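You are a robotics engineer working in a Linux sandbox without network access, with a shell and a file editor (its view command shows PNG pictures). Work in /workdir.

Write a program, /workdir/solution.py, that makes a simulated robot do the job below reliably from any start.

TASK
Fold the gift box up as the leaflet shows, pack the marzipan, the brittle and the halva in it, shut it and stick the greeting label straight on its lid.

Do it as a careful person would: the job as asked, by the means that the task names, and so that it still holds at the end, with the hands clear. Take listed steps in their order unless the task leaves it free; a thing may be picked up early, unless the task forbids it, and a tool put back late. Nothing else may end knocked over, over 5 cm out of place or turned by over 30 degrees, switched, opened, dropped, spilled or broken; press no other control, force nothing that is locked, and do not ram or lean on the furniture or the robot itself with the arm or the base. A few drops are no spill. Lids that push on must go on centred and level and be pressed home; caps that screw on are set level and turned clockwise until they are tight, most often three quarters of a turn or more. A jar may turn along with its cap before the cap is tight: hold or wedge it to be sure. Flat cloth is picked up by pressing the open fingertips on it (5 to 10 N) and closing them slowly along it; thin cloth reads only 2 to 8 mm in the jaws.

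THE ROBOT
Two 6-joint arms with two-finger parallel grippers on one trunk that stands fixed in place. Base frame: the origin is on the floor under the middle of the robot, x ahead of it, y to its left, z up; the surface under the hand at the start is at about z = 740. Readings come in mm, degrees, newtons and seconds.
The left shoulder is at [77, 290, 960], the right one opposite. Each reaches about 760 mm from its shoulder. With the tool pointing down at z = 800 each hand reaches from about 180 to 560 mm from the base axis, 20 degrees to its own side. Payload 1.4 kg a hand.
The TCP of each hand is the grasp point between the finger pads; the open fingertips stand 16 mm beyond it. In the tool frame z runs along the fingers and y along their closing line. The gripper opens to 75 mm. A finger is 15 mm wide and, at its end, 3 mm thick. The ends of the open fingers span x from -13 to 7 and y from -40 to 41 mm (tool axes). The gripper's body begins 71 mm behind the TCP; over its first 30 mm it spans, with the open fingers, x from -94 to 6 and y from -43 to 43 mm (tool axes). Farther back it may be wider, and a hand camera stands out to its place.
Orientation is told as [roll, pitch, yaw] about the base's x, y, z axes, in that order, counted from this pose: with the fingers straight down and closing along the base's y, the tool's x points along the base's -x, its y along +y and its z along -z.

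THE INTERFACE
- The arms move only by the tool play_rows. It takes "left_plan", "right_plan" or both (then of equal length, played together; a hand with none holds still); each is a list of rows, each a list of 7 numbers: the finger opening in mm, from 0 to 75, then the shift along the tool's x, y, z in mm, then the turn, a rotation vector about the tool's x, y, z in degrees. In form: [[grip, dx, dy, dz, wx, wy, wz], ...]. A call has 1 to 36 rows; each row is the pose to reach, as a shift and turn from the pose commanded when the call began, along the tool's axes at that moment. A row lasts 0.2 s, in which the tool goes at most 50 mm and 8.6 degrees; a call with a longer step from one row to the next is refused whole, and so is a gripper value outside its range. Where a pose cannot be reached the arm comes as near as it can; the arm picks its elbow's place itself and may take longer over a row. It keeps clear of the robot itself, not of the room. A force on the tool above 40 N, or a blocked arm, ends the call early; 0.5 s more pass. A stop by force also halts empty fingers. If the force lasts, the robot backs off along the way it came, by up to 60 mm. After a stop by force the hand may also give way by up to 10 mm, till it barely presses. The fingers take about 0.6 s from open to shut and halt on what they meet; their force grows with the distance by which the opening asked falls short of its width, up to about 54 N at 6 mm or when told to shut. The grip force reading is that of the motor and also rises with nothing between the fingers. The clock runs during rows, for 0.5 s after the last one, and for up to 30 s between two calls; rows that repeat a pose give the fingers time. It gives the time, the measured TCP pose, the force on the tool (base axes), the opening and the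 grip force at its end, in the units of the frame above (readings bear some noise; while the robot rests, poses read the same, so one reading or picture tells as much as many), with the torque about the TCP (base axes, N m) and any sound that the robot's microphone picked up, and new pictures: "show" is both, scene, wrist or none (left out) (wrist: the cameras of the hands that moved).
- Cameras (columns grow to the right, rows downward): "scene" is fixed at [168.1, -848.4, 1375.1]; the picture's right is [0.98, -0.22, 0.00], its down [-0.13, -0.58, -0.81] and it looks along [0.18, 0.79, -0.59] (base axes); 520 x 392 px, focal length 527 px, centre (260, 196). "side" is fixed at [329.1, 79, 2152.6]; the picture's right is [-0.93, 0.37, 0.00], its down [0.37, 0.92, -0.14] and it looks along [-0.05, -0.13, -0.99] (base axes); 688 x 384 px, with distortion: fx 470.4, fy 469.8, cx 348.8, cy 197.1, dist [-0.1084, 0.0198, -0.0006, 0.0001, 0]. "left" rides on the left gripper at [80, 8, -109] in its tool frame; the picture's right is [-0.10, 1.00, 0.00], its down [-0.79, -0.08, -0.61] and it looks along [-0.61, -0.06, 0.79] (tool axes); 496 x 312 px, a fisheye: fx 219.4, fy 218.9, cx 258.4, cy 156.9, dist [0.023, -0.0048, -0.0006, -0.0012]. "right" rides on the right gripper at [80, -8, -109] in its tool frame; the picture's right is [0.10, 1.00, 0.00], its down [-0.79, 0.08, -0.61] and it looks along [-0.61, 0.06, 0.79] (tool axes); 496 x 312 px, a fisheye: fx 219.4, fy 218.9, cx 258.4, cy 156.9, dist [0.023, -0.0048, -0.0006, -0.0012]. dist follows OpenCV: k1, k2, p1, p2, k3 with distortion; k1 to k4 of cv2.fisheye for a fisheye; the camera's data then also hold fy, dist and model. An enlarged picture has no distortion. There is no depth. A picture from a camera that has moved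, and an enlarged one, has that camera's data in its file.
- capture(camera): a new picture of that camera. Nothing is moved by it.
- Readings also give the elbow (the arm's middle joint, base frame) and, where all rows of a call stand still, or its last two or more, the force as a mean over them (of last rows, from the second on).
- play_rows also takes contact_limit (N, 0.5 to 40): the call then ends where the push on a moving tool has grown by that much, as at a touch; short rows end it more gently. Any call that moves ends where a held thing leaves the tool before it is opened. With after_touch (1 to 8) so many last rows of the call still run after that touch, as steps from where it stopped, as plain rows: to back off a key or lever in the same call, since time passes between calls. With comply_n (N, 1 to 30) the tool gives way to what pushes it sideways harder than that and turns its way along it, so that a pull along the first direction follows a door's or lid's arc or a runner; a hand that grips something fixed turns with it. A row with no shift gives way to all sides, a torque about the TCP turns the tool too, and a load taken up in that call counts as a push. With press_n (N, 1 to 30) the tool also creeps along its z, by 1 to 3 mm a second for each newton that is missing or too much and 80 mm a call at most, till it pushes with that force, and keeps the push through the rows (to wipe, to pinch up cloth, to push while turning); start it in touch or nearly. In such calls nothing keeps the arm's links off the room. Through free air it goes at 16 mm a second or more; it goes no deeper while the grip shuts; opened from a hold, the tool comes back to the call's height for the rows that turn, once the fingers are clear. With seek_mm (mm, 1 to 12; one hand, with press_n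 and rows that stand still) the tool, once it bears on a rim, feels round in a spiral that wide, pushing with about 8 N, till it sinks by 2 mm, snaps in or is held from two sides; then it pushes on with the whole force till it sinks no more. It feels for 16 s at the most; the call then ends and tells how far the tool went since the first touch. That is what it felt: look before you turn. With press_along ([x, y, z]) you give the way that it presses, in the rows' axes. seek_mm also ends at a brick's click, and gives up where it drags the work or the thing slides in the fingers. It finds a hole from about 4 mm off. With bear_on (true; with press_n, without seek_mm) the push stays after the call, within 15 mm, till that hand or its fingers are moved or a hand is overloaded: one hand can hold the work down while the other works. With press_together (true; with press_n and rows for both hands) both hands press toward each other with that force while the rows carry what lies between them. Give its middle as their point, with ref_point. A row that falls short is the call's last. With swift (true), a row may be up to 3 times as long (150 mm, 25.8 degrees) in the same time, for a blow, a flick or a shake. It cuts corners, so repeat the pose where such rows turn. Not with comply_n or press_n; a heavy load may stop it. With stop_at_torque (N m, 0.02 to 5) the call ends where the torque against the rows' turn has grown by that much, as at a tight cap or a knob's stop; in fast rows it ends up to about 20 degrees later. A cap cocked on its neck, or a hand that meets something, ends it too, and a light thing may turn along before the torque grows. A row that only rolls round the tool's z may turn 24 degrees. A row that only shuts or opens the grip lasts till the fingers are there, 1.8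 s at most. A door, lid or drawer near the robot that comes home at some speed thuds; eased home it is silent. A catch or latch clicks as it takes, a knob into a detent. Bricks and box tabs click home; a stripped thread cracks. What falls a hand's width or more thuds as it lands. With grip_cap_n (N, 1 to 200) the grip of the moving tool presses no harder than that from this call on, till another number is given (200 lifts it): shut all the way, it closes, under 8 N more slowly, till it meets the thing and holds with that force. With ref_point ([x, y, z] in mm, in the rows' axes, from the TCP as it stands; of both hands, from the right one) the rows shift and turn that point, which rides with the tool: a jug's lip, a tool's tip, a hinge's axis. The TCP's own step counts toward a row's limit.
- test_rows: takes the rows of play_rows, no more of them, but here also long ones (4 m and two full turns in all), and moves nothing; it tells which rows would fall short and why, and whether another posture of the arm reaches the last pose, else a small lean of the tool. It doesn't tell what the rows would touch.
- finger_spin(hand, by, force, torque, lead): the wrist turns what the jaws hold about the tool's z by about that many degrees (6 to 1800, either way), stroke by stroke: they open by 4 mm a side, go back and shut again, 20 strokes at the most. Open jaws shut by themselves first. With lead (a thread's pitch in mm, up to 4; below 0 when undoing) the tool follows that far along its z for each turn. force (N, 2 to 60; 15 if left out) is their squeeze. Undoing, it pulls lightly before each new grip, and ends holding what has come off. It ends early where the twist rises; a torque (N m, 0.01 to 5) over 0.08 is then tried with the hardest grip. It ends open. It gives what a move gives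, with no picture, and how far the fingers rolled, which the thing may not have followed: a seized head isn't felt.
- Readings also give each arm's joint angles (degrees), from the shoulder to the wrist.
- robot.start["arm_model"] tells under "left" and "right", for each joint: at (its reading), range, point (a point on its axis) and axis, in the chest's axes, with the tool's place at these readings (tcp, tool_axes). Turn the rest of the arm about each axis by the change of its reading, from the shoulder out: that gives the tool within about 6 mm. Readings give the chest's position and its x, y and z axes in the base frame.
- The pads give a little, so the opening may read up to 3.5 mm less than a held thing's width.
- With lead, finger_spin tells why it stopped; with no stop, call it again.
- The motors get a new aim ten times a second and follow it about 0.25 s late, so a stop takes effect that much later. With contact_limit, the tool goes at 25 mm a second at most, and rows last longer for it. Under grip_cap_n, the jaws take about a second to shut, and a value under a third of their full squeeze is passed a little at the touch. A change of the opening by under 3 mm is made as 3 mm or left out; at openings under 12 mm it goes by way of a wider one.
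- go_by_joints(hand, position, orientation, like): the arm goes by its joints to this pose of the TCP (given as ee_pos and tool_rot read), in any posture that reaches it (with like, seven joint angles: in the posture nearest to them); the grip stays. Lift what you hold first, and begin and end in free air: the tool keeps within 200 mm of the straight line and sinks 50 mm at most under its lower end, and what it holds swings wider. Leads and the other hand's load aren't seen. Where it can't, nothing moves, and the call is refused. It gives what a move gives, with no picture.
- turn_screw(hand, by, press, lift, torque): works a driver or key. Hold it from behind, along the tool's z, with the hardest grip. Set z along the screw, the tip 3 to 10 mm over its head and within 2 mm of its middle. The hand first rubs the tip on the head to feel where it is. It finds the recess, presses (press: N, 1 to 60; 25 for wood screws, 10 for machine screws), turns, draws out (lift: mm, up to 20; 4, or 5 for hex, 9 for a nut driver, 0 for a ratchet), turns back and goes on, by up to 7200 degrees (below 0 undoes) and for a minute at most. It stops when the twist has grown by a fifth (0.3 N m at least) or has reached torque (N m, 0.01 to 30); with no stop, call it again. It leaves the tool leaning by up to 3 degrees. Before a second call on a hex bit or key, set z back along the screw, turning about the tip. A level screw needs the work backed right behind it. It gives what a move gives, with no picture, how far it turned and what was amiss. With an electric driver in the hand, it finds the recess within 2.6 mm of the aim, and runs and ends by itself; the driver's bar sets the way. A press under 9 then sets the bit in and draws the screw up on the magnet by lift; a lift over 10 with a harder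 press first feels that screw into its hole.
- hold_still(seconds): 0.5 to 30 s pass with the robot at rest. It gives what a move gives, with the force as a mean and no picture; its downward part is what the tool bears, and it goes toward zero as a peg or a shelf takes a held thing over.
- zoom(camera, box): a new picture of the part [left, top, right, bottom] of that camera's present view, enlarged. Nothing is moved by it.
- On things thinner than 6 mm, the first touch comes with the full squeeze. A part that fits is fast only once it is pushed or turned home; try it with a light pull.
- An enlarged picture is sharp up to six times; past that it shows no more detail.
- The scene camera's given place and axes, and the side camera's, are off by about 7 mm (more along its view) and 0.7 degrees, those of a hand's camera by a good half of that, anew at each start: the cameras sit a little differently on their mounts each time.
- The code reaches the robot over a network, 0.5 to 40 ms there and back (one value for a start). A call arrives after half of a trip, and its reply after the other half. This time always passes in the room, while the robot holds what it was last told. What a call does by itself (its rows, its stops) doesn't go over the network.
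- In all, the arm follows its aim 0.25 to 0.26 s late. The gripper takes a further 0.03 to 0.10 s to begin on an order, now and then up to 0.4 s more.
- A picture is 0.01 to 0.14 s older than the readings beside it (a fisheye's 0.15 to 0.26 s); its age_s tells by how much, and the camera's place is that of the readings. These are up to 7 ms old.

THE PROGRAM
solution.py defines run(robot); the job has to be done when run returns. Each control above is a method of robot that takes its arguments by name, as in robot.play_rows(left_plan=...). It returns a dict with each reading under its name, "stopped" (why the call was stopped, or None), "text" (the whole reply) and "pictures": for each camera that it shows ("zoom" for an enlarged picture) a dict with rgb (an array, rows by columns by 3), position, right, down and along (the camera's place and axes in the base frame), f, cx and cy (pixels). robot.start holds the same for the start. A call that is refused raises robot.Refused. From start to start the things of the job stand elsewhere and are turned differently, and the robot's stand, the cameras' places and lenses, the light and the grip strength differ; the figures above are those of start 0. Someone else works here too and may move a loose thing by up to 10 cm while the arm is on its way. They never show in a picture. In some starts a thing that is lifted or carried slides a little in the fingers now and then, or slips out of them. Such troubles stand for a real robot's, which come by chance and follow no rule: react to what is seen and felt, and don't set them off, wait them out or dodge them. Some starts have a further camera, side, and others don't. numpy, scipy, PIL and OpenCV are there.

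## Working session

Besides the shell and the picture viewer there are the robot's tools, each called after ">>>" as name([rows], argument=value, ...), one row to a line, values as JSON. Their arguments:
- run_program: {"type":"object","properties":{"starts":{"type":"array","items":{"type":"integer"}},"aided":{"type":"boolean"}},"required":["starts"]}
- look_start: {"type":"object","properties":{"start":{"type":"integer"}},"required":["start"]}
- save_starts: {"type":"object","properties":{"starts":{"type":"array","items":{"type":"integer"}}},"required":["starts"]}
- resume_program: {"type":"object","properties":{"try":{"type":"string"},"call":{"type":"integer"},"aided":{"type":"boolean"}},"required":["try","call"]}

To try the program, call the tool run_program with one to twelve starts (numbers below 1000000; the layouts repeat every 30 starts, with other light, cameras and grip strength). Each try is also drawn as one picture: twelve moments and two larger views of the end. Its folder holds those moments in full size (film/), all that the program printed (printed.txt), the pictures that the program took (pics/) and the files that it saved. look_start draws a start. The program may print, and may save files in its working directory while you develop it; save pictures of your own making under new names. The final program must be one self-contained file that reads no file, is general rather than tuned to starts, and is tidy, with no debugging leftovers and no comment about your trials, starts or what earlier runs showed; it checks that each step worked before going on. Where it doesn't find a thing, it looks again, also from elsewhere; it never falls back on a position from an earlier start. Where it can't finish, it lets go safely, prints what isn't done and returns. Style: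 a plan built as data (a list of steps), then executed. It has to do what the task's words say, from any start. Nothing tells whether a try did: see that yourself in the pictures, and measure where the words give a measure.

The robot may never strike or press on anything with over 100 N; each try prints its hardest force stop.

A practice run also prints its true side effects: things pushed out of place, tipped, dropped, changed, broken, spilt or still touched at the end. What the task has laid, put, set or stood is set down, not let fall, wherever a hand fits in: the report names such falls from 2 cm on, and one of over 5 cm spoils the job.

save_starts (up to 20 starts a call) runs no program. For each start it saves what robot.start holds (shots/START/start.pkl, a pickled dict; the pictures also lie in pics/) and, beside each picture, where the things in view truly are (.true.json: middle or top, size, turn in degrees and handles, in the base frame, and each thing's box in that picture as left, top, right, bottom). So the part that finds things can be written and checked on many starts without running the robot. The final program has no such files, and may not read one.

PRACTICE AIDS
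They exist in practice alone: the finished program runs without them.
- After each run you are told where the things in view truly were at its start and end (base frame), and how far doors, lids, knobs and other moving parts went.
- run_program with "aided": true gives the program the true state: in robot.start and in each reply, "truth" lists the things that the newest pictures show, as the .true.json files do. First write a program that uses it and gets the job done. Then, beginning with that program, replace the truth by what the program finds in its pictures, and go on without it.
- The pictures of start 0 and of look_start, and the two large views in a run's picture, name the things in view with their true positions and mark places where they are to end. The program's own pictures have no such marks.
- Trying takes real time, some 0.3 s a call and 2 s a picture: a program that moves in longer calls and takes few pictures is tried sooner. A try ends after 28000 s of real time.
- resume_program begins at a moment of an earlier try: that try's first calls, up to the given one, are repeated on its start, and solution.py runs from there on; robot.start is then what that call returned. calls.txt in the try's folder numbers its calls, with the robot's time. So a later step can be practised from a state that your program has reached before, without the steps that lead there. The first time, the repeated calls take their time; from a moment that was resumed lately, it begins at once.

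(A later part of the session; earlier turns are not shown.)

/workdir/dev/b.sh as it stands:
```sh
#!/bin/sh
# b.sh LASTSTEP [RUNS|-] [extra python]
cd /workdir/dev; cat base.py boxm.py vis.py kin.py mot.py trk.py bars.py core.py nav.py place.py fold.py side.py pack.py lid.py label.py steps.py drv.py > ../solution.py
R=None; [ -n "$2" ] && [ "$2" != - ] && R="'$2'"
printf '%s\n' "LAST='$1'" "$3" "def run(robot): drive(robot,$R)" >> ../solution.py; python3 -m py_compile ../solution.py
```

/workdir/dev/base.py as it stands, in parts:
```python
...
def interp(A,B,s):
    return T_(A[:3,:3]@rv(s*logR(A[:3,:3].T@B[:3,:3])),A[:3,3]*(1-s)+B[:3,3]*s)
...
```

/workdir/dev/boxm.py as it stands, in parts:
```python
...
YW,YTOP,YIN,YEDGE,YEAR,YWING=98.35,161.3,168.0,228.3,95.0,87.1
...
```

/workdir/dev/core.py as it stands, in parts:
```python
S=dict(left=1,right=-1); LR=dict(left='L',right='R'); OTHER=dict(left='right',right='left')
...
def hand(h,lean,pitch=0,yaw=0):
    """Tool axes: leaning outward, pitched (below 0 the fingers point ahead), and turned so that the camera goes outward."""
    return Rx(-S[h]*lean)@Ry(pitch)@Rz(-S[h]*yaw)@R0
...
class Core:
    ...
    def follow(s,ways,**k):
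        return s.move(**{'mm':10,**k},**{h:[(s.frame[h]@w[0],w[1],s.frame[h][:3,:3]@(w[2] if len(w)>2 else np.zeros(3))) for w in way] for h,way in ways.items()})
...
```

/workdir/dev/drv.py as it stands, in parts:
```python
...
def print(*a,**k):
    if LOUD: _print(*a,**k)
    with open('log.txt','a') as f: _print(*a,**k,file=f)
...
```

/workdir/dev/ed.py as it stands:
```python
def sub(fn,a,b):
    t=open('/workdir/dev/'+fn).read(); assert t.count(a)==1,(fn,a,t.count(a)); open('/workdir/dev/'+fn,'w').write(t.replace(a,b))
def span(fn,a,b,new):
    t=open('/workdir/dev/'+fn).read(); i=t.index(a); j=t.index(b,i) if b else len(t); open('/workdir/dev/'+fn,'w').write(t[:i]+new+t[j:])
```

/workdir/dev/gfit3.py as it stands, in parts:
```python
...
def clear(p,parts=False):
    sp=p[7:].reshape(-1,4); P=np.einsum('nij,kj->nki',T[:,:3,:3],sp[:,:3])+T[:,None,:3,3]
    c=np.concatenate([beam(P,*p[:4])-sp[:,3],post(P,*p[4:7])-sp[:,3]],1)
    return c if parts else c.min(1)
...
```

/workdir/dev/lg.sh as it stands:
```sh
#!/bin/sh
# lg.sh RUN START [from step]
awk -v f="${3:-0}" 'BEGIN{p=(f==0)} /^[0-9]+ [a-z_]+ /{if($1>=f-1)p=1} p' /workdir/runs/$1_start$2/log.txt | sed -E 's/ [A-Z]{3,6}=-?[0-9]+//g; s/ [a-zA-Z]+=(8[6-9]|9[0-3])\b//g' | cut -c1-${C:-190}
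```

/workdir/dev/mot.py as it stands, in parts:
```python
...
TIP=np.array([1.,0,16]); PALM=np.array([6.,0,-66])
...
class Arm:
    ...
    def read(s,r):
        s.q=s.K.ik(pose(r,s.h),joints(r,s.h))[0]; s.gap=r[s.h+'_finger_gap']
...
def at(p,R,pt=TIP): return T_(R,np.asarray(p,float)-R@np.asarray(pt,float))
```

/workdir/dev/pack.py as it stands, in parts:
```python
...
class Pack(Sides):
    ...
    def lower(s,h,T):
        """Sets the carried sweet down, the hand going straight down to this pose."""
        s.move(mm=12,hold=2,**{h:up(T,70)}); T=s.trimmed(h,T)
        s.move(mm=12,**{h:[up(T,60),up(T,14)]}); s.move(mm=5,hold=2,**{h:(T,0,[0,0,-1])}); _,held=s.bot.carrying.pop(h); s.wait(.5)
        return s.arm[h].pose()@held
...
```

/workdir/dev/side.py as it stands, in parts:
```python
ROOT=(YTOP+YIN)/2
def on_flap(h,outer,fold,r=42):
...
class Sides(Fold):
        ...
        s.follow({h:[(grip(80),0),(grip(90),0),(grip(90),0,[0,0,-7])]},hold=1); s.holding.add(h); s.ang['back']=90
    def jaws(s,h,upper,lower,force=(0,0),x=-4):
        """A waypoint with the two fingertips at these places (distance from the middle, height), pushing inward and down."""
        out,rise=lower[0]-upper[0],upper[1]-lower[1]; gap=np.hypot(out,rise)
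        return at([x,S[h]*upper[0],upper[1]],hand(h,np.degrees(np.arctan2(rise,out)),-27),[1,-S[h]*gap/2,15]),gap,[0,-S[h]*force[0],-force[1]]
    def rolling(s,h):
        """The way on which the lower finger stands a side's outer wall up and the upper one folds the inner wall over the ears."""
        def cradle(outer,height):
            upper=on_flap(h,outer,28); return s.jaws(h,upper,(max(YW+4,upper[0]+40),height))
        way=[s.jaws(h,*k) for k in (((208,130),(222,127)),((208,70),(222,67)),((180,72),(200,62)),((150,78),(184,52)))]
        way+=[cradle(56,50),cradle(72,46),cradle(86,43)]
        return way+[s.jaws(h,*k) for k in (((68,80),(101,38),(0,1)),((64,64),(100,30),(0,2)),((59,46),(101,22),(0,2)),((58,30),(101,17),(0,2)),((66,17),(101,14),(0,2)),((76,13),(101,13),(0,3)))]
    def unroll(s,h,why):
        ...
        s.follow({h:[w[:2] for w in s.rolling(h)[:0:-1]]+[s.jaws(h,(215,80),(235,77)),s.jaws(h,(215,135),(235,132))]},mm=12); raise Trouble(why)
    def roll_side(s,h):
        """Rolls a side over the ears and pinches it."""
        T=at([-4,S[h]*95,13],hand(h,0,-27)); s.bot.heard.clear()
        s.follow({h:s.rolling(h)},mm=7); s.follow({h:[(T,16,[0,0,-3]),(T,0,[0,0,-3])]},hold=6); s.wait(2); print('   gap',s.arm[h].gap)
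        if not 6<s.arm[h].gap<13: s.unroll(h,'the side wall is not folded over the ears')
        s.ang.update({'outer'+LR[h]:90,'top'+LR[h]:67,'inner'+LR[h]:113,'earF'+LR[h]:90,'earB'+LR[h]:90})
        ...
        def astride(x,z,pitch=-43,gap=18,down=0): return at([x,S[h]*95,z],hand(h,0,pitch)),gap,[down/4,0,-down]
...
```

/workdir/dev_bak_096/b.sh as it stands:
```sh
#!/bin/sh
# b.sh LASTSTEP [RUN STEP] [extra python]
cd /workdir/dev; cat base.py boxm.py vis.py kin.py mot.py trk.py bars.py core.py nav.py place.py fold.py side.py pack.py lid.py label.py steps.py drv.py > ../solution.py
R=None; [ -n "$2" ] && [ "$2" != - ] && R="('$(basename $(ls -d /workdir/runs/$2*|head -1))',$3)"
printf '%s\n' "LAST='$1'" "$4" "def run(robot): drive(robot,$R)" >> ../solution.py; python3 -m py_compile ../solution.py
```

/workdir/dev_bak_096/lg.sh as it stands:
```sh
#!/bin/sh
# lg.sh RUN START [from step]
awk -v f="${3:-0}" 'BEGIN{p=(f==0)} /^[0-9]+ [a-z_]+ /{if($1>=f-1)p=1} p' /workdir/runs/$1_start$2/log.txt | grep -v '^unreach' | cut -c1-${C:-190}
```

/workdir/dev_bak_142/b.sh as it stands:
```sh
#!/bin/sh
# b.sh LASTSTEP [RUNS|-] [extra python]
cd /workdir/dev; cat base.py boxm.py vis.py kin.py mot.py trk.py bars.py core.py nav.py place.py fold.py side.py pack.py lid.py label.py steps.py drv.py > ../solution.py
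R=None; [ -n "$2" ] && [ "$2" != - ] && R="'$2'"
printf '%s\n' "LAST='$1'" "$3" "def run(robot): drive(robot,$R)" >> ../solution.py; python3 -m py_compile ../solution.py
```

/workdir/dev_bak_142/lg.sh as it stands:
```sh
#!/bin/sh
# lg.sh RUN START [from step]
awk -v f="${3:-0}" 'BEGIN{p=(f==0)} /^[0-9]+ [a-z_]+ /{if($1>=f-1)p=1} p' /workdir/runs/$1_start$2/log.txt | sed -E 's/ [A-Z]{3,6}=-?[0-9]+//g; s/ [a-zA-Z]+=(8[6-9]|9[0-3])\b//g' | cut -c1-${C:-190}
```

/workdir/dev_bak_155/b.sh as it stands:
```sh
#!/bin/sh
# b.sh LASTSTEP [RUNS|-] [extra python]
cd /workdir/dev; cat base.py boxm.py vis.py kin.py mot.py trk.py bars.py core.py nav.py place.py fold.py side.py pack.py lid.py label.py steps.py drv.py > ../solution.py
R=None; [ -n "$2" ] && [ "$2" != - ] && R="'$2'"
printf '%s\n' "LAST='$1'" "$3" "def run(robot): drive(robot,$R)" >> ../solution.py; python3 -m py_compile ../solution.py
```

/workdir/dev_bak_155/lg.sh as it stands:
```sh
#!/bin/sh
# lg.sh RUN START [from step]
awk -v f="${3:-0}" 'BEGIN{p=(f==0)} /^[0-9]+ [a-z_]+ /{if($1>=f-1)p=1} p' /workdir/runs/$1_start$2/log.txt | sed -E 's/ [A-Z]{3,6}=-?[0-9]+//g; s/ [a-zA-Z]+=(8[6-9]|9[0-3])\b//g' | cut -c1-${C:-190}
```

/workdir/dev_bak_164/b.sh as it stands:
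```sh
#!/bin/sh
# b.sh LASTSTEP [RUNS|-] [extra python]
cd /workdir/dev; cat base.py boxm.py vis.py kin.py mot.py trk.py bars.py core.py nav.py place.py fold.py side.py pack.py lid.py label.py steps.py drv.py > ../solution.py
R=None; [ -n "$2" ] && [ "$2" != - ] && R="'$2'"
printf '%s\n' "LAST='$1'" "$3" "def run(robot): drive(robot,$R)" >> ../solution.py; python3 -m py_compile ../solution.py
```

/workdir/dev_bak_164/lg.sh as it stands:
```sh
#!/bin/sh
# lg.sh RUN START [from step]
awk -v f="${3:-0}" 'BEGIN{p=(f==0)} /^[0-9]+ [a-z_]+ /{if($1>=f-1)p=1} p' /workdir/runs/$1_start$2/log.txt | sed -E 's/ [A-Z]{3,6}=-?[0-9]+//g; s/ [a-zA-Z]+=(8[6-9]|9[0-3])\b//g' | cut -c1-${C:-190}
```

```bash
cd /workdir && C=200 dev/lg.sh 164 5 0 | grep -v "^   hold\|press\|spot\|in hand\|lies\|park\|^to " | sed -n '5,60p' | cut -c1-190
```

```text
   found marzipan=0.80 brittle=1.00 halva=0.00 label=0.85
   found marzipan=0.80 brittle=1.00 halva=0.82 label=0.85
    marz 11,-1,-2    brit 9,-5,-1    halv 8,-7,-1    gree 1,-6,-0
2 find_things @ 32 242,-21,-2,0  
3 drag_blank @ 35 242,-21,-2,0  
4 prise_back_ears @ 44 244,-22,-1,0  earBL=17 earBR=18
   to 390,-10,-10
5 raise_back @ 52 387,0,-10,0 earBL=58 earBR=55
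6 crease_back @ 68 393,-7,-12,0 earBL=13 earBR=7
7 lift_front @ 89 395,-8,-11,0 back=78 earBL=13 front=22
8 raise_front @ 96 398,-10,-10,0 back=76 earBL=13 front=50
9 flatten_front_ears @ 103 398,-11,-10,0  back=76 earBL=13 front=42
   insist 8 -19,8,2 -15,-3,16
   insist 11 -19,8,1 -14,-2,18
   insist 14 -19,8,0 -13,-0,20
   insist 17 -19,7,-1 -13,2,16
   insist 20 -18,6,-1 -11,2,15
  look#15 r 400 0.94 d7,-1,-0 earFL=33(0)
  look#16 r 241 0.86 d8,-0,-0 earFL=33(0)
   insist 9 -18,11,1 -7,-3,12
   insist 12 -18,10,0 -8,2,8
   insist 15 -18,9,-0 -6,5,10
   insist 18 -18,9,-1 -9,5,12
   insist 21 -17,8,-1 -10,5,14
  look#17 r 427 0.76 d18,10,-3 earFL=33(-1)
10 crease_front @ 132 400,-12,-8,0 earBL=13 earBR=7
11 crease_ear right F @ 144 400,-12,-8,0  back=75 earBL=13 front=77
12 crease_ear right B @ 156 400,-12,-8,0  back=69 earBL=13 earBR=85 earFR=85 front=77
13 crease_ear left F @ 170 401,-12,-8,0 back=69 earBR=85 earFR=85 front=78
14 crease_ear left B @ 182 403,-11,-9,0  back=51 earBL=71 earBR=85 earFR=85 front=78
   drag to 391,-6,-4
15 drag_blank @ 192 382,-4,-6,0 back=56 earBR=77 earFR=85 front=78
  look#34 lr 375 0.42 d6,-0,-2 earBR=82(68)
16 prise_back_ears @ 197 391,-8,-2,24 earBL=71 earBR=68 earFR=85
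   to 390,-10,-10
fold the back wall up: an ear is not in the jaws
18 recover @ 211 406,3,-31,0 earBL=65 earBR=62 earFR=85 front=78
   HITCH stopped in row 15 (right hand): the force on the tool passed its limit at 40 N (the readin 424,-173,773 F0,-0,3 F1,0,1
fold the right back ear in: stopped in row 15 (right hand): the force on the tool passed its limit at 40 N (the readings are from after the stop); the commanded pose is now the measured one
20 recover @ 230 406,3,-31,0 earBL=65 earBR=62 earFR=85
   HITCH stopped in row 15 (right hand): the force on the tool passed its limit at 40 N (the readin 424,-175,773 F-0,1,3 F-0,-1,2
fold the right back ear in: stopped in row 15 (right hand): the force on the tool passed its limit at 40 N (the readings are from after the stop); the commanded pose is now the measured one
22 recover @ 249 406,3,-31,0 earBL=65 earBR=62 earFR=85
GIVEUP 22recover it has been tried 3 times
```

```bash
cd /workdir && for s in 1 17 20 3 4; do echo "== $s"; grep -E "press|lock_side|click|roll_side" runs/164_start$s/log.txt | sed -E 's/ [A-Z]{3,6}=-?[0-9]+//g; s/   press /p/; s/ -?[0-9]+,-?[0-9]+,(-?[0-9]+) / F\1 /' | cut -c1-130 | awk '/^p/{printf "%s; ",$0; next} {print ""; print}' | grep -v '^$' | cut -c1-480; done
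```

```text
== 1
18 roll_side right @ 207 378,9,3,0 earBL=88 earBR=90 earFL=84 earFR=90 innerR=113 outerR=90 topR=67
p8 F10 0,3,1 5.8; 
   HEARD 211 click, click
p13 F11 -0,3,-3 5.4; 
19 lock_side right @ 217 388,2,5,0 earBL=85 earBR=90 earFL=84 earFR=90 innerR=99 outerR=90 topR=80
24 roll_side left @ 234 387,0,5,0 earBL=90 earBR=90 earFL=90 earFR=90 innerL=101 innerR=100 outerL=90 outerR=90 topL=79 topR=81
   HEARD 235 click, click
25 lock_side left @ 242 386,1,5,0 earFL=90 earFR=90 innerR=99 outerL=90 outerR=90 topL=83 topR=80
== 17
18 roll_side right @ 204 367,-23,-10,0 earBL=90 earBR=90 earFL=83 earFR=90 innerR=111 outerR=90 topR=69
p8 F10 3,2,-2 31.6; p13 F5 2,1,-2 31.2; p18 F9 2,1,-3 31.2; p23 F12 1,0,-3 31.0; p28 F17 1,-1,-4 31.0; p33 F23 1,-1,-5 31.1; 
   HEARD 214 click, click
19 lock_side right @ 220 373,-28,-8,0 earBL=88 earBR=90 earFL=83 earFR=90 innerR=99 outerR=90 topR=81
24 roll_side left @ 249 370,-4,-1,0 earBL=90 earBR=90 earFL=90 earFR=90 innerL=111 innerR=99 outerL=90 outerR=90 topL=69 topR=81
p8 F12 3,-1,-0 13.0; p13 F7 2,1,-2 35.2; p18 F8 1,1,-3 34.5; p23 F14 2,3,-3 34.8; p28 F20 1,3,-4 35.6; p33 F25 1,4,-4 35.3; 
   HEARD 258 click, click
25 lock_side left @ 263 370,-4,-1,0 earFL=90 earFR=90 innerR=98 outerL=90 outerR=90 topL=79 topR=81
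== 20
18 roll_side right @ 203 383,-139,-21,0 earBL=90 earBR=90 earFL=78 earFR=90 innerR=112 outerR=90 topR=68
   HEARD 206 click, click
p8 F19 2,1,2 7.2; 
19 lock_side right @ 212 391,-148,-16,0 earBR=90 earFL=78 earFR=90 innerR=100 outerR=90 topR=79
28 roll_side left @ 261 368,-160,-1,0 earBL=90 earBR=90 earFL=90 earFR=90 innerL=107 innerR=102 outerL=90 outerR=90 topL=73 topR=7
p8 F16 -4,1,8 28.4; 
   HEARD 265 click, click
p13 F21 -4,1,8 28.6; 
29 lock_side left @ 271 369,-159,-1,0 earFL=90 earFR=90 innerR=101 outerL=90 outerR=90 topL=79 topR=78
== 3
18 roll_side right @ 208 387,-71,24,0 earBL=88 earBR=90 earFL=86 earFR=90 innerR=112 outerR=90 topR=68
p8 F12 -4,5,-1 8.7; p13 F12 -4,5,-6 8.0; p18 F9 -4,5,-6 7.8; p23 F12 -5,5,-7 8.7; p28 F15 -6,5,-8 8.3; p33 F21 -7,5,-9 8.1; p8 F9 -5,5,-8 28.1; p13 F3 -7,5,-8 23.8; p18 F5 -8,5,-8 23.3; p23 F12 -9,5,-9 24.1; p28 F15 -9,5,-10 23.9; p33 F21 -11,5,-11 23.7; p8 F16 -2,5,1 9.0; p13 F15 -2,6,-3 9.9; p18 F10 -2,5,-3 9.4; p23 F12 -2,5,-4 9.5; p28 F15 -3,6,-7 10.1; p33 F16 -5,6,-11 10.1; 
roll the right side over the ears: the tabs did not click
22 roll_side right @ 253 396,-67,29,0 earBL=90 earBR=90 earFL=85 earFR=90 innerR=111 outerR=90 topR=69
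p8 F12 -7,6,-4 6.8; p13 F7 -7,6,-5 4.6; p18 F11 -8,6,-7 5.0; p23 F16 -9,6,-8 4.3; p28 F21 -9,6,-9 4.8; p33 F26 -10,6,-9 4.6; p8 F11 -2,5,-1 5.7; p13 F5 -2,6,-2 3.8; p18 F9 -3,6,-3 4.3; p23 F12 -4,6,-7 4.2; 
   HEARD 268 click, click
p28 F17 -4,5,-8 3.6; 
23 lock_side right @ 274 404,-67,32,0 earBL=84 earBR=90 earFL=85 earFR=90 innerR=99 outerR=90 topR=80
28 roll_side left @ 303 370,-105,2,0 earBL=90 earBR=90 earFL=90 earFR=90 innerL=109 innerR=100 outerL=90 outerR=90 topL=71 topR=81
   HEARD 305 click, click
29 lock_side left @ 311 370,-103,2,0 earFL=90 earFR=90 innerR=99 outerL=90 outerR=90 topL=81 topR=80
== 4
20 roll_side right @ 228 388,-143,-14,0 earBL=90 earBR=90 earFL=88 earFR=90 innerR=112 outerR=90 topR=68
p8 F10 1,-1,-2 4.9; p13 F4 0,-3,-2 5.2; p18 F5 -0,-2,-3 5.8; p23 F9 -1,-2,-4 6.4; p28 F13 -1,-2,-4 5.8; p33 F20 -2,-2,-5 6.4; p8 F9 3,1,-1 4.9; p13 F2 2,0,-2 5.2; p18 F4 1,0,-3 4.4; p23 F8 0,-1,-3 3.8; p28 F11 -1,-1,-4 4.0; p33 F17 -1,-1,-5 4.2; p8 F14 5,1,3 10.0; p13 F11 4,1,2 8.9; p18 F7 3,0,1 8.8; p23 F12 3,-1,0 8.3; p28 F14 2,-1,-2 9.9; p33 F18 -2,-0,-8 10.2; 
roll the right side over the ears: the tabs did not click
24 roll_side right @ 273 380,-145,-10,0 earBL=89 earBR=90 earFL=88 earFR=90 innerR=112 outerR=90 topR=68
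p8 F10 -5,2,-6 23.3; p13 F2 -6,2,-6 23.5; p18 F3 -6,1,-7 23.3; p23 F10 -6,1,-7 23.1; p28 F14 -7,1,-8 23.4; p33 F18 -8,1,-8 23.2; p8 F6 0,1,-3 2.4; p13 F0 -1,1,-4 3.3; p18 F4 -1,1,-4 3.7; p23 F6 -2,1,-6 4.1; p28 F11 -8,1,-10 4.7; p33 F14 -9,-0,-11 6.0; p8 F11 -1,0,-4 6.5; p13 F4 -2,-0,-5 6.4; p18 F5 -3,-0,-5 6.3; p23 F8 -3,-0,-6 6.5; p28 F10 -5,-0,-8 7.0; p33 F12 -6,-0,-11 7.1; 
roll the right side over the ears: the tabs did not click
28 roll_side right @ 319 402,-145,3,0 earBL=85 earBR=90 earFL=83 earFR=90 innerR=103 outerR=90 topR=78
p8 F9 -1,2,-4 5.2; p13 F4 -2,2,-5 5.9; p18 F7 -2,2,-6 5.6; p23 F9 -3,2,-7 5.8; p28 F12 -3,3,-8 5.8; p33 F18 -7,2,-10 6.0; 
   HEARD 328 click, click
29 lock_side right @ 333 403,-147,3,0 earBL=83 earFL=83 earFR=90 innerR=100 outerR=90 topR=79
34 roll_side left @ 362 411,-150,11,0 earBL=90 earBR=90 earFL=90 earFR=90 innerL=110 innerR=101 outerL=90 outerR=90 topL=70 topR=8
p8 F11 -1,-4,-3 4.0; p13 F8 -1,-3,-4 3.3; 
   HEARD 367 click, click
p18 F12 -1,-1,-7 39.3; 
35 lock_side left @ 373 410,-147,10,0 earFL=90 earFR=90 innerL=97 innerR=100 outerL=90 outerR=90 topL=82 topR=79
```

```bash
cd /workdir && dev/b.sh lock_side 164 'MAXT=0; PEEK=0; WATCH=("front","back","topR","innerR","outerR","earFR","earBR"); trace_moves(("scene","left"))'
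```

```text
(no output)
```

>>> resume_program(try="164_start4", call=224, aided=true)

```text
start 4: the program ran to its end; ended at 556 s after 70 calls; force stops 0; side effects: none; picture: runs/165_start4/film.png
truly, at the start (base frame, mm): gift box middle [397.0, -82.0, 741.0], turned -120.0 degrees; marzipan middle [347.0, 191.0, 757.0], turned -75.0 degrees; gift box inside top [401.0, -84.0, 743.0], turned -120.0 degrees; brittle middle [425.0, 217.0, 756.0], turned -71.0 degrees; halva middle [503.0, 244.0, 757.0], turned -67.0 degrees; greeting label middle [511.0, -388.0, 815.0], turned -97.0 degrees; sweets board middle [425.0, 217.0, 744.0], turned -71.0 degrees; gift box left front ear middle [380.0, 70.0, 741.0], turned to -0.0 degrees (shut 90.0, open 0.0); gift box left inner wall middle [498.0, 90.0, 741.0], turned to 0.0 degrees (shut 90.0, open 0.0); gift box left wall top middle [480.0, 60.0, 741.0], turned to 0.0 degrees (shut 90.0, open 0.0); gift box left outer wall middle [463.0, 30.0, 741.0], turned to 0.0 degrees (shut 90.0, open 0.0); gift box front wall middle [317.0, -35.0, 741.0], turned to 0.0 degrees (shut 90.0, open 0.0); gift box right inner wall middle [297.0, -254.0, 741.0], turned to 0.0 degrees (shut 90.0, open 0.0); gift box left back ear middle [538.0, -23.0, 741.0], turned to 0.0 degrees (shut 90.0, open 0.0); gift box right wall top middle [314.0, -224.0, 741.0], turned to 0.0 degrees (shut 90.0, open 0.0); label feeder middle [551.0, -392.0, 777.0], turned -97.0 degrees
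truly, at the end (base frame, mm): gift box middle [396.0, -148.0, 741.0], turned -101.0 degrees; marzipan middle [347.0, 191.0, 757.0], turned -75.0 degrees; gift box inside top [400.0, -149.0, 743.0], turned -101.0 degrees; brittle middle [425.0, 218.0, 756.0], turned -71.0 degrees; halva middle [503.0, 244.0, 757.0], turned -67.0 degrees; greeting label middle [511.0, -387.0, 815.0], turned -97.0 degrees; gift box left lid wing middle [476.0, -51.0, 865.0], turned to 0.0 degrees (shut 90.0, open 0.0); gift box right lid wing middle [434.0, -268.0, 865.0], turned to -0.6 degrees (shut 90.0, open 0.0); gift box right wall top middle [378.0, -242.0, 805.0], turned to 79.2 degrees (shut 90.0, open 0.0); gift box right front ear middle [344.0, -235.0, 773.0], turned to 89.5 degrees (shut 90.0, open 0.0); gift box right outer wall middle [378.0, -245.0, 773.0], turned to 89.7 degrees (shut 90.0, open 0.0); gift box right inner wall middle [379.0, -238.0, 775.0], turned to 100.0 degrees (shut 90.0, open 0.0); gift box left front ear middle [380.0, -48.0, 773.0], turned to 88.2 degrees (shut 90.0, open 0.0); gift box tuck flap middle [454.0, -160.0, 952.0], turned to -0.0 degrees (shut 90.0, open 0.0); gift box left back ear middle [448.0, -60.0, 771.0], turned to 87.0 degrees (shut 90.0, open 0.0); gift box right back ear middle [411.0, -248.0, 771.0], turned to 89.6 degrees (shut 90.0, open 0.0)
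truly, parts that move: gift box left front ear turns from 90 (shut) to 0 (open) degrees: -0 at the start, -34.8 to 150.9 on the way, 88.2 at the end; gift box left inner wall turns from 90 (shut) to 0 (open) degrees: 0 at the start, 0 to 0.2 on the way, 0.1 at the end; gift box left wall top turns from 90 (shut) to 0 (open) degrees: 0 at the start, 0 to 1.9 on the way, 0.6 at the end; gift box left outer wall turns from 90 (shut) to 0 (open) degrees: 0 at the start, 0 to 2.3 on the way, 0.5 at the end; gift box front wall turns from 90 (shut) to 0 (open) degrees: 0 at the start, 0 to 148.5 on the way, 88 at the end; gift box right inner wall turns from 90 (shut) to 0 (open) degrees: 0 at the start, -0.9 to 110.8 on the way, 100 at the end; gift box left back ear turns from 90 (shut) to 0 (open) degrees: 0 at the start, -3.2 to 153.3 on the way, 87 at the end; gift box right wall top turns from 90 (shut) to 0 (open) degrees: 0 at the start, 0 to 91.7 on the way, 79.2 at the end
END 21lock_side 294 []
```

>>> resume_program(try="164_start3", call=204, aided=true)

```text
start 3: the program ran to its end; ended at 547 s after 72 calls; force stops 0; side effects: eid box left back ear is still touched; picture: runs/166_start3/film.png
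truly, at the start (base frame, mm): gift box middle [235.0, -115.0, 741.0], turned -93.0 degrees; marzipan middle [410.0, 258.0, 757.0], turned 89.0 degrees; gift box inside top [239.0, -115.0, 743.0], turned -93.0 degrees; brittle middle [328.0, 255.0, 756.0], turned 93.0 degrees; halva middle [246.0, 251.0, 757.0], turned 97.0 degrees; greeting label middle [377.0, -392.0, 815.0], turned -105.0 degrees; gift box back wall middle [328.0, -120.0, 741.0], turned to -0.0 degrees (shut 90.0, open 0.0); gift box left inner wall middle [246.0, 84.0, 741.0], turned to 0.0 degrees (shut 90.0, open 0.0); gift box left wall top middle [244.0, 50.0, 741.0], turned to 0.0 degrees (shut 90.0, open 0.0); gift box right back ear middle [320.0, -242.0, 741.0], turned to 0.0 degrees (shut 90.0, open 0.0); gift box left back ear middle [333.0, 2.0, 741.0], turned to 0.0 degrees (shut 90.0, open 0.0); gift box lid middle [419.0, -125.0, 741.0], turned to -0.0 degrees (shut 90.0, open 0.0); gift box left outer wall middle [242.0, 15.0, 741.0], turned to 0.0 degrees (shut 90.0, open 0.0); gift box right outer wall middle [228.0, -245.0, 741.0], turned to 0.0 degrees (shut 90.0, open 0.0); gift box right lid wing middle [414.0, -235.0, 741.0], turned to 0.0 degrees (shut 90.0, open 0.0); sweets board middle [328.0, 255.0, 744.0], turned 93.0 degrees
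truly, at the end (base frame, mm): gift box middle [401.0, -67.0, 742.0], turned -61.0 degrees; marzipan middle [410.0, 258.0, 757.0], turned 89.0 degrees; gift box inside top [405.0, -65.0, 743.0], turned -61.0 degrees; brittle middle [328.0, 255.0, 756.0], turned 93.0 degrees; halva middle [246.0, 251.0, 757.0], turned 97.0 degrees; greeting label middle [377.0, -392.0, 815.0], turned -105.0 degrees; gift box left back ear middle [384.0, 35.0, 771.0], turned to 83.9 degrees (shut 90.0, open 0.0); gift box left front ear middle [323.0, 0.0, 774.0], turned to 86.0 degrees (shut 90.0, open 0.0); gift box left outer wall middle [339.0, 47.0, 742.0], turned to 0.5 degrees (shut 90.0, open 0.0); gift box left wall top middle [322.0, 77.0, 742.0], turned to 0.8 degrees (shut 90.0, open 0.0); gift box left lid wing middle [400.0, 58.0, 865.0], turned to 0.1 degrees (shut 90.0, open 0.0); gift box back wall middle [455.0, -38.0, 773.0], turned to 91.5 degrees (shut 90.0, open 0.0); gift box left inner wall middle [306.0, 107.0, 743.0], turned to 0.1 degrees (shut 90.0, open 0.0); gift box front wall middle [346.0, -98.0, 773.0], turned to 85.7 degrees (shut 90.0, open 0.0); gift box lid middle [453.0, -39.0, 864.0], turned to -0.3 degrees (shut 90.0, open 0.0); gift box right wall top middle [467.0, -187.0, 794.0], turned to 50.9 degrees (shut 90.0, open 0.0)
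truly, parts that move: gift box back wall turns from 90 (shut) to 0 (open) degrees: -0 at the start, -0 to 137.8 on the way, 91.5 at the end; gift box left inner wall turns from 90 (shut) to 0 (open) degrees: 0 at the start, 0 to 0.3 on the way, 0.1 at the end; gift box left wall top turns from 90 (shut) to 0 (open) degrees: 0 at the start, 0 to 1.3 on the way, 0.8 at the end; gift box right back ear turns from 90 (shut) to 0 (open) degrees: 0 at the start, 0 to 143.8 on the way, 89.5 at the end; gift box left back ear turns from 90 (shut) to 0 (open) degrees: 0 at the start, -2.2 to 142 on the way, 83.9 at the end; gift box lid turns from 90 (shut) to 0 (open) degrees: -0 at the start, -0.3 to -0 on the way, -0.3 at the end; gift box left outer wall turns from 90 (shut) to 0 (open) degrees: 0 at the start, 0 to 3.6 on the way, 0.5 at the end; gift box right outer wall turns from 90 (shut) to 0 (open) degrees: 0 at the start, -1.6 to 90.4 on the way, 89.4 at the end
END 20recover 276 ['19lock_side@273']
```

```bash
cd /workdir && for r in 165_start4 166_start3; do echo == $r; grep -v "^   press" runs/$r/log.txt | sed -E 's/ -?[0-9]+,-?[0-9]+,74,-?[0-9]+,[0-9]+//; s/   mv //; s/ outerR=[0-9.]+//; s/R=/=/g' | cut -c1-170 | head -26; done
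```

```text
== 165_start4
228 389,-144,-13 r:2,-82,15 e7,5,3 F1,-1,6 F-4,-3,8  earB=89.7 earF=89.7 inner=70.1 top=91.7
231 389,-143,-14 r:1,-90,15 e6,4,2 F0,-3,7 F5,4,-2  earB=89.6 earF=89.6 inner=110.7 top=69.3
   gap 8.4
20 roll_side right @ 232 389,-143,-14,0 FRONT=85 BACK=90 earBL=90 earB=90 earFL=88 earF=90 inner=111 top=69
235 396,-151,-9 r:18,-93,26 e-6,3,-4 F1,-0,6 F1,0,5  earB=89.6 earF=89.5 inner=97.8 top=71.8
238 396,-151,-8 r:20,-94,24 e-1,2,0 F2,-1,6 F-2,-1,9  earB=89.8 earF=89.8 inner=104.3 top=69.9
241 397,-150,-9 r:23,-95,12 e1,-0,-2 F2,-1,6 F-4,-0,9  earB=89.9 earF=90.0 inner=109.5 top=70.6
244 397,-150,-9 r:23,-96,11 e1,-1,-3 F2,-1,6 F-3,-3,4  earB=89.9 earF=90.0 inner=109.4 top=70.7
247 397,-150,-9 r:22,-96,11 e-0,-1,-3 F2,-1,6 F-3,-3,4  earB=89.9 earF=90.0 inner=109.2 top=70.9
250 397,-150,-9 r:21,-96,10 e-1,-1,-4 F1,-1,6 F-2,-5,9  earB=89.9 earF=90.0 inner=109.1 top=71.0
253 397,-150,-9 r:21,-97,10 e-1,-1,-4 F1,-1,6 F-4,-4,13  earB=89.9 earF=90.0 inner=109.0 top=71.1
256 397,-150,-9 r:21,-97,9 e-2,-2,-5 F1,-2,4 F-3,-1,19  earB=89.9 earF=90.0 inner=108.9 top=71.2
259 395,-148,-10 r:23,-92,29 e1,2,3 F1,0,6 F-2,-1,-4  earB=89.6 earF=89.6 inner=107.0 top=72.0
262 395,-148,-10 r:20,-94,22 e-1,2,-2 F2,-1,6 F-5,0,4  earB=89.6 earF=89.6 inner=106.6 top=73.6
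265 396,-148,-9 r:24,-93,20 e2,1,6 F2,-0,5 F-10,0,21  earB=89.6 earF=89.6 inner=105.9 top=74.3
268 397,-148,-9 r:24,-93,18 e3,1,4 F2,-2,6 F-14,-1,23  earB=89.6 earF=89.6 inner=104.7 top=75.6
271 397,-148,-9 r:24,-93,17 e3,1,3 F2,-1,6 F-12,-1,24  earB=89.7 earF=89.7 inner=103.3 top=76.9
274 397,-148,-9 r:24,-94,14 e2,1,-0 F1,-0,6 F-11,-0,25  earB=89.8 earF=89.8 inner=101.9 top=78.4
277 397,-148,-9 r:24,-94,14 e2,1,-0 F1,0,7 F-7,3,17  earB=89.8 earF=89.8 inner=101.2 top=79.1
280 397,-148,-9 r:23,-94,13 e1,1,-1 F1,-1,7 F-7,3,21  earB=89.7 earF=89.7 inner=100.8 top=79.6
   HEARD 281 click, click
283 395,-147,-10 r:25,-90,29 e4,4,3 F1,-0,6 F-0,-1,-3  earB=89.6 earF=89.5 inner=100.0 top=79.2
286 395,-147,-10 r:-3,-91,113 e8,3,3 F2,-1,6 F0,0,-3  earF=89.5 inner=100.0 top=79.2
289 396,-148,-11 l:-17,95,139 e2,-2,4 F0,2,-3 F-2,1,-4  earB=89.6 earF=89.5 front=88.0 inner=100.0 top=79.2
292 396,-148,-11 l:-26,160,182 e-1,1,-0 r:-13,-161,181 e-4,1,-2 F-9,6,-3 F-7,2,-3  earB=89.6 earF=89.5 inner=100.0 top=79.2
21 lock_side right @ 294 396,-148,-11,0 FRONT=90 BACK=91 earBL=87 earB=90 earFL=88 earF=90 inner=100 top=79
== 166_start3
208 387,-72,24 r:-5,-78,16 e-5,9,4 F1,-2,6 F-1,-1,11  earB=89.7 earF=89.7 inner=61.4 top=98.2
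211 387,-71,24 r:-5,-87,16 e-3,7,2 F1,-2,7 F-2,2,13  earB=89.6 earF=89.6 inner=111.9 top=68.2
   gap 8.4
18 roll_side right @ 212 387,-71,24,0 FRONT=85 BACK=90 earBL=88 earB=90 earFL=86 earF=90 inner=112 top=68
215 400,-72,30 r:13,-92,23 e-11,-1,-8 F1,-1,6 F0,0,4  earB=89.6 earF=89.5 inner=101.9 top=71.7
218 400,-72,30 r:15,-94,22 e-7,-1,-2 F1,-2,5 F-1,-1,7  earB=89.6 earF=89.6 inner=111.2 top=68.8
221 401,-72,30 r:18,-93,11 e-4,1,-3 F1,-1,6 F-6,-4,10  earB=89.6 earF=89.6 inner=111.1 top=68.9
224 401,-72,30 r:18,-94,10 e-4,-0,-4 F1,-2,7 F-5,-1,6  earB=89.6 earF=89.6 inner=111.1 top=68.9
227 401,-72,30 r:18,-92,9 e-5,1,-6 F1,-1,6 F-4,-3,10  earB=89.6 earF=89.6 inner=111.1 top=68.9
230 401,-72,30 r:18,-92,7 e-5,1,-7 F1,-2,6 F-3,-4,13  earB=89.6 earF=89.6 inner=111.1 top=68.9
233 401,-72,30 r:17,-92,6 e-5,1,-8 F1,-1,6 F-3,-4,17  earB=89.6 earF=89.6 inner=110.9 top=69.1
236 401,-72,30 r:16,-91,4 e-7,1,-10 F1,-1,5 F-4,-4,22  earB=89.6 earF=89.6 inner=110.7 top=69.3
239 403,-68,30 r:18,-88,21 e-6,5,-5 F2,-1,5 F-1,-1,-5  earB=89.5 earF=89.6 inner=101.2 top=71.7
242 403,-67,29 r:19,-90,22 e-5,4,-2 F3,1,4 F-2,-1,-3  earB=89.6 earF=89.7 inner=111.4 top=68.6
245 403,-66,29 r:19,-88,18 e-6,6,4 F3,0,4 F-7,-4,21  earB=89.7 earF=89.7 inner=111.7 top=68.3
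248 403,-66,29 r:18,-88,17 e-6,5,3 F2,0,4 F-15,-6,26  earB=89.7 earF=89.7 inner=111.8 top=68.2
251 403,-66,29 r:16,-88,14 e-8,5,0 F3,1,5 F-15,-8,29  earB=89.7 earF=89.7 inner=111.8 top=68.2
254 404,-66,30 r:22,-90,23 e-2,5,-3 F2,0,6 F-1,1,-5  earB=89.6 earF=89.7 inner=107.3 top=69.1
257 404,-66,29 r:20,-89,23 e-4,5,-1 F2,-0,4 F1,-1,0  earB=89.6 earF=89.6 inner=111.0 top=69.1
260 404,-66,29 r:19,-88,20 e-5,6,6 F3,1,4 F-7,-4,23  earB=89.7 earF=89.7 inner=111.3 top=68.7
263 404,-66,29 r:19,-88,19 e-6,6,5 F4,1,5 F-16,-8,29  earB=89.7 earF=89.7 inner=111.4 top=68.7
266 404,-66,30 r:21,-90,23 e-3,5,-4 F2,0,6 F0,-0,-5  earB=89.6 earF=89.7 inner=107.8 top=69.3
269 401,-67,29 r:11,-89,30 e10,10,5 F1,0,4 F-5,-1,3  earB=89.5 earF=89.7 inner=103.1 top=69.1
273 401,-67,29 r:-3,-226,129 e1,-1,-3 F2,2,5 F0,-1,-5  back=91.5 front=85.7 top=50.9
roll the right side over the ears: the tabs did not click
```

```bash
cd /workdir && cat > /tmp/e.py <<'E'
exec(open('/workdir/dev/ed.py').read())
sub('side.py',"def jaws(s,h,upper,lower,force=(0,0),x=-4):","def jaws(s,h,upper,lower,force=(0,0),x=None):")
sub('side.py',"return at([x,S[h]*upper[0],upper[1]],hand(h,np.degrees(np.arctan2(rise,out)),-27)","return at([ROLL_X,S[h]*upper[0],upper[1]],hand(h,np.degrees(np.arctan2(rise,out)),ROLL_PITCH)")
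sub('side.py',"ROOT=(YTOP+YIN)/2","ROOT=(YTOP+YIN)/2; ROLL_X=20; ROLL_PITCH=-42")
E
cat dev/ed.py; python3 /tmp/e.py; OMP_NUM_THREADS=1 BL=4 EL=2 python3 dev/all.py roll_side | grep -o "^[0-9]* \|roll_side[^ ]*" | tr '\n' ' '
```

```text
def sub(fn,a,b):
    t=open('/workdir/dev/'+fn).read(); assert t.count(a)==1,(fn,a,t.count(a)); open('/workdir/dev/'+fn,'w').write(t.replace(a,b))
def span(fn,a,b,new):
    t=open('/workdir/dev/'+fn).read(); i=t.index(a); j=t.index(b,i) if b else len(t); open('/workdir/dev/'+fn,'w').write(t[:i]+new+t[j:])
0  1  roll_sider:rq156 2  3  roll_sider:rF13 4  roll_sider:rq160 5  roll_sider:rq166 6  7  8  9  roll_sider:rb-14e2q172 10  roll_sider:rq171 11  12  13  roll_sider:rq172 14  15  roll_sider:rb-14e2q172 16  roll_sider:rq167 17  roll_sider:rq170 18  19  20  roll_sider:rb-4q172 21  roll_sider:rq156 22  23  24  roll_sider:rq168 25  roll_sider:rq156 26  roll_sider:rq156 27  28  29  
```

```bash
cd /workdir && for v in "-4 -27" "12 -33"; do set -- $v; sed -i -E "s/ROLL_X=-?[0-9]+; ROLL_PITCH=-?[0-9]+/ROLL_X=$1; ROLL_PITCH=$2/" dev/side.py; OMP_NUM_THREADS=1 BL=4 EL=2 python3 dev/all.py roll_side | grep roll_side | sed -E 's/ \|.*(roll_side[^ ]*).*/ \1/' ; echo; done
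```

```text
5 242,-21,-2 >400,0,-5 >left >left 10 >left >left >392,40,-20 roll_sider:rq164
9 295,-152,23 D275,-112,28 >400,-100,-5 >left >left 10 >left >left >372,-110,-20 roll_sider:rb-9q169
10 279,-105,3 >400,-130,0 >left >left 5 >left >left >402,-80,-20 roll_sider:rq164
13 299,-137,28 >410,-140,-5 >left >right 5 >left >left >392,-90,-20 roll_sider:rq166
15 315,-141,4 D305,-111,4 >390,-110,0 >left >right 5 >left >left >372,-110,-20 roll_sider:rb-9q169
16 360,-109,-8 D360,-89,-3 >390,-90,0 >left >right 5 >left >left >372,-80,-10 roll_sider:rq160
17 317,89,-8 >390,20,10 >right >right 10 >right >right >382,-30,-15 roll_sider:rq164
20 268,-120,2 >390,-140,-5 >left >left 10 >left >left >382,-140,-20 roll_sider:rb-2q164
24 348,-42,-16 D328,-62,-11 >400,-80,0 >left >right 5 >right >right >392,-60,-15 roll_sider:rq162

5 242,-21,-2 >400,0,-5 >left >left 10 >left >left >392,40,-20 roll_sider:rq164
9 295,-152,23 D275,-112,28 >400,-100,-5 >left >left 10 >left >left >372,-110,-20 roll_sider:rb-7q171
10 279,-105,3 >400,-130,0 >left >left 5 >left >left >402,-80,-20 roll_sider:rq166
13 299,-137,28 >410,-140,-5 >left >right 5 >left >left >392,-90,-20 roll_sider:rq168
15 315,-141,4 D305,-111,4 >390,-110,0 >left >right 5 >left >left >372,-110,-20 roll_sider:rb-7q171
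16 360,-109,-8 D360,-89,-3 >390,-90,0 >left >right 5 >left >left >372,-80,-10 roll_sider:rq161
17 317,89,-8 >390,20,10 >right >right 10 >right >right >382,-30,-15 roll_sider:rq166
20 268,-120,2 >390,-140,-5 >left >left 10 >left >left >382,-140,-20 roll_sider:rb2q166
24 348,-42,-16 D328,-62,-11 >400,-80,0 >left >right 5 >right >right >392,-60,-15 roll_sider:rq163
```

```bash
cd /workdir && cat > /tmp/e.py <<'E'
exec(open('/workdir/dev/ed.py').read())
sub('side.py',"; ROLL_X=12; ROLL_PITCH=-33","")
span('side.py',"    def jaws(s","    def rolling",'''    def jaws(s,h,upper,lower,force=(0,0)):
        """A waypoint with the two fingertips at these places (distance from the middle, height), pushing inward and down."""
        out,rise=lower[0]-upper[0],upper[1]-lower[1]; gap=np.hypot(out,rise); lean=np.degrees(np.arctan2(rise,out))
        x,pitch=(np.interp(lean,(8,35),ends) for ends in ((17,12),(-43,-33))) if upper[0]<100 else (12,-33)
        return at([x,S[h]*upper[0],upper[1]],hand(h,lean,pitch),[1,-S[h]*gap/2,15]),gap,[0,-S[h]*force[0],-force[1]]
''')
sub('side.py',"((66,17),(101,14),(0,2)),((76,13),(101,13),(0,3))","((66,20),(101,17),(0,2)),((76,17),(101,17),(0,3))")
span('side.py',"    def roll_side(s",None,'''    def astride(s,h,z,gap=0,down=0,x=17,pitch=-43):
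        """A waypoint with a rolled side wall between the fingers, and the palm pressing on its top."""
        return at([x,S[h]*95,z],hand(h,0,pitch)),gap,[0,0,-down]
    def roll_side(s,h):
        """Rolls a side over the ears and pinches it."""
        s.bot.heard.clear(); s.follow({h:s.rolling(h)},mm=7); s.arm[h].bearing=PALM
        for z,gap,down,cap in SEQ:
            s.follow({h:[s.astride(h,z,gap,down)]},hold=4,kw=dict(grip_cap_n=cap)); print('   seq',z,gap,down,cap,s.arm[h].gap,s.bot.r[h+'_grip_force'])
            if 'click' in s.bot.heard: break
        s.arm[h].bearing=TIP
    def lock_side(s,h): pass
''')
E
python3 /tmp/e.py; dev/b.sh roll_side 164 'MAXT=0; PEEK=0; WATCH=("front","back","topR","innerR"); trace_moves(("scene","left")); SEQ=[(14,17,3,200),(8,17,6,200),(8,0,6,5),(8,0,12,5),(8,0,18,5),(8,0,24,5),(8,14,10,5),(8,0,10,5),(8,0,20,5)]'; cat > dev/tr.sh <<'E'
#!/bin/sh
# tr.sh RUN...: trace lines, shortened
for r in "$@"; do echo == $r; sed -E 's/ -?[0-9]+,-?[0-9]+,74,-?[0-9]+,[0-9]+//; s/   mv //; s/ [A-Z]{3,6}=-?[0-9]+//g' /workdir/runs/$r*/log.txt | grep -v "${X:-^   hold}" | cut -c1-${C:-150} | head -${N:-40}; done
E
chmod +x dev/tr.sh
```

```text
(no output)
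```

>>> resume_program(try="164_start4", call=224, aided=true)

```text
start 4: the program ran to its end; ended at 528 s after 33 calls; force stops 0; side effects: eid box left back ear is still touched; eid box right side is still touched; eid box right inner is still touched; eid box right roll is still touched; picture: runs/167_start4/film.png
truly, at the start (base frame, mm): gift box middle [397.0, -82.0, 741.0], turned -120.0 degrees; marzipan middle [347.0, 191.0, 757.0], turned -75.0 degrees; gift box inside top [401.0, -84.0, 743.0], turned -120.0 degrees; brittle middle [425.0, 217.0, 756.0], turned -71.0 degrees; halva middle [503.0, 244.0, 757.0], turned -67.0 degrees; greeting label middle [511.0, -388.0, 815.0], turned -97.0 degrees; sweets board middle [425.0, 217.0, 744.0], turned -71.0 degrees; gift box left front ear middle [380.0, 70.0, 741.0], turned to -0.0 degrees (shut 90.0, open 0.0); gift box left inner wall middle [498.0, 90.0, 741.0], turned to 0.0 degrees (shut 90.0, open 0.0); gift box left wall top middle [480.0, 60.0, 741.0], turned to 0.0 degrees (shut 90.0, open 0.0); gift box left outer wall middle [463.0, 30.0, 741.0], turned to 0.0 degrees (shut 90.0, open 0.0); gift box front wall middle [317.0, -35.0, 741.0], turned to 0.0 degrees (shut 90.0, open 0.0); gift box right inner wall middle [297.0, -254.0, 741.0], turned to 0.0 degrees (shut 90.0, open 0.0); gift box left back ear middle [538.0, -23.0, 741.0], turned to 0.0 degrees (shut 90.0, open 0.0); gift box right wall top middle [314.0, -224.0, 741.0], turned to 0.0 degrees (shut 90.0, open 0.0); label feeder middle [551.0, -392.0, 777.0], turned -97.0 degrees
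truly, at the end (base frame, mm): gift box middle [391.0, -144.0, 741.0], turned -104.0 degrees; gift box inside top [395.0, -145.0, 743.0], turned -104.0 degrees; brittle middle [425.0, 218.0, 756.0], turned -71.0 degrees; halva middle [503.0, 244.0, 757.0], turned -67.0 degrees; greeting label middle [511.0, -387.0, 815.0], turned -97.0 degrees; gift box right outer wall middle [368.0, -239.0, 773.0], turned to 90.5 degrees (shut 90.0, open 0.0); gift box right inner wall middle [370.0, -232.0, 776.0], turned to 108.6 degrees (shut 90.0, open 0.0); gift box right back ear middle [401.0, -243.0, 771.0], turned to 91.2 degrees (shut 90.0, open 0.0); gift box left back ear middle [446.0, -59.0, 771.0], turned to 89.7 degrees (shut 90.0, open 0.0); gift box right wall top middle [369.0, -236.0, 806.0], turned to 69.1 degrees (shut 90.0, open 0.0); gift box right front ear middle [333.0, -227.0, 774.0], turned to 91.0 degrees (shut 90.0, open 0.0); gift box left front ear middle [378.0, -42.0, 774.0], turned to 88.2 degrees (shut 90.0, open 0.0); gift box left outer wall middle [422.0, -17.0, 742.0], turned to 0.5 degrees (shut 90.0, open 0.0); gift box left lid wing middle [475.0, -51.0, 865.0], turned to 0.0 degrees (shut 90.0, open 0.0); gift box left wall top middle [430.0, 16.0, 742.0], turned to 0.7 degrees (shut 90.0, open 0.0); gift box back wall middle [450.0, -158.0, 773.0], turned to 91.0 degrees (shut 90.0, open 0.0)
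truly, parts that move: gift box left front ear turns from 90 (shut) to 0 (open) degrees: -0 at the start, -0 to 88.3 on the way, 88.2 at the end; gift box left inner wall turns from 90 (shut) to 0 (open) degrees: 0 at the start, 0 to 0.1 on the way, 0.1 at the end; gift box left wall top turns from 90 (shut) to 0 (open) degrees: 0 at the start, 0 to 0.7 on the way, 0.7 at the end; gift box left outer wall turns from 90 (shut) to 0 (open) degrees: 0 at the start, 0 to 0.6 on the way, 0.5 at the end; gift box front wall turns from 90 (shut) to 0 (open) degrees: 0 at the start, 0 to 0 on the way, 0 at the end; gift box right inner wall turns from 90 (shut) to 0 (open) degrees: 0 at the start, 0 to 108.6 on the way, 108.6 at the end; gift box left back ear turns from 90 (shut) to 0 (open) degrees: 0 at the start, 0 to 89.7 on the way, 89.7 at the end; gift box right wall top turns from 90 (shut) to 0 (open) degrees: 0 at the start, 0 to 91.5 on the way, 69.1 at the end
END 20roll_side 257 []
```

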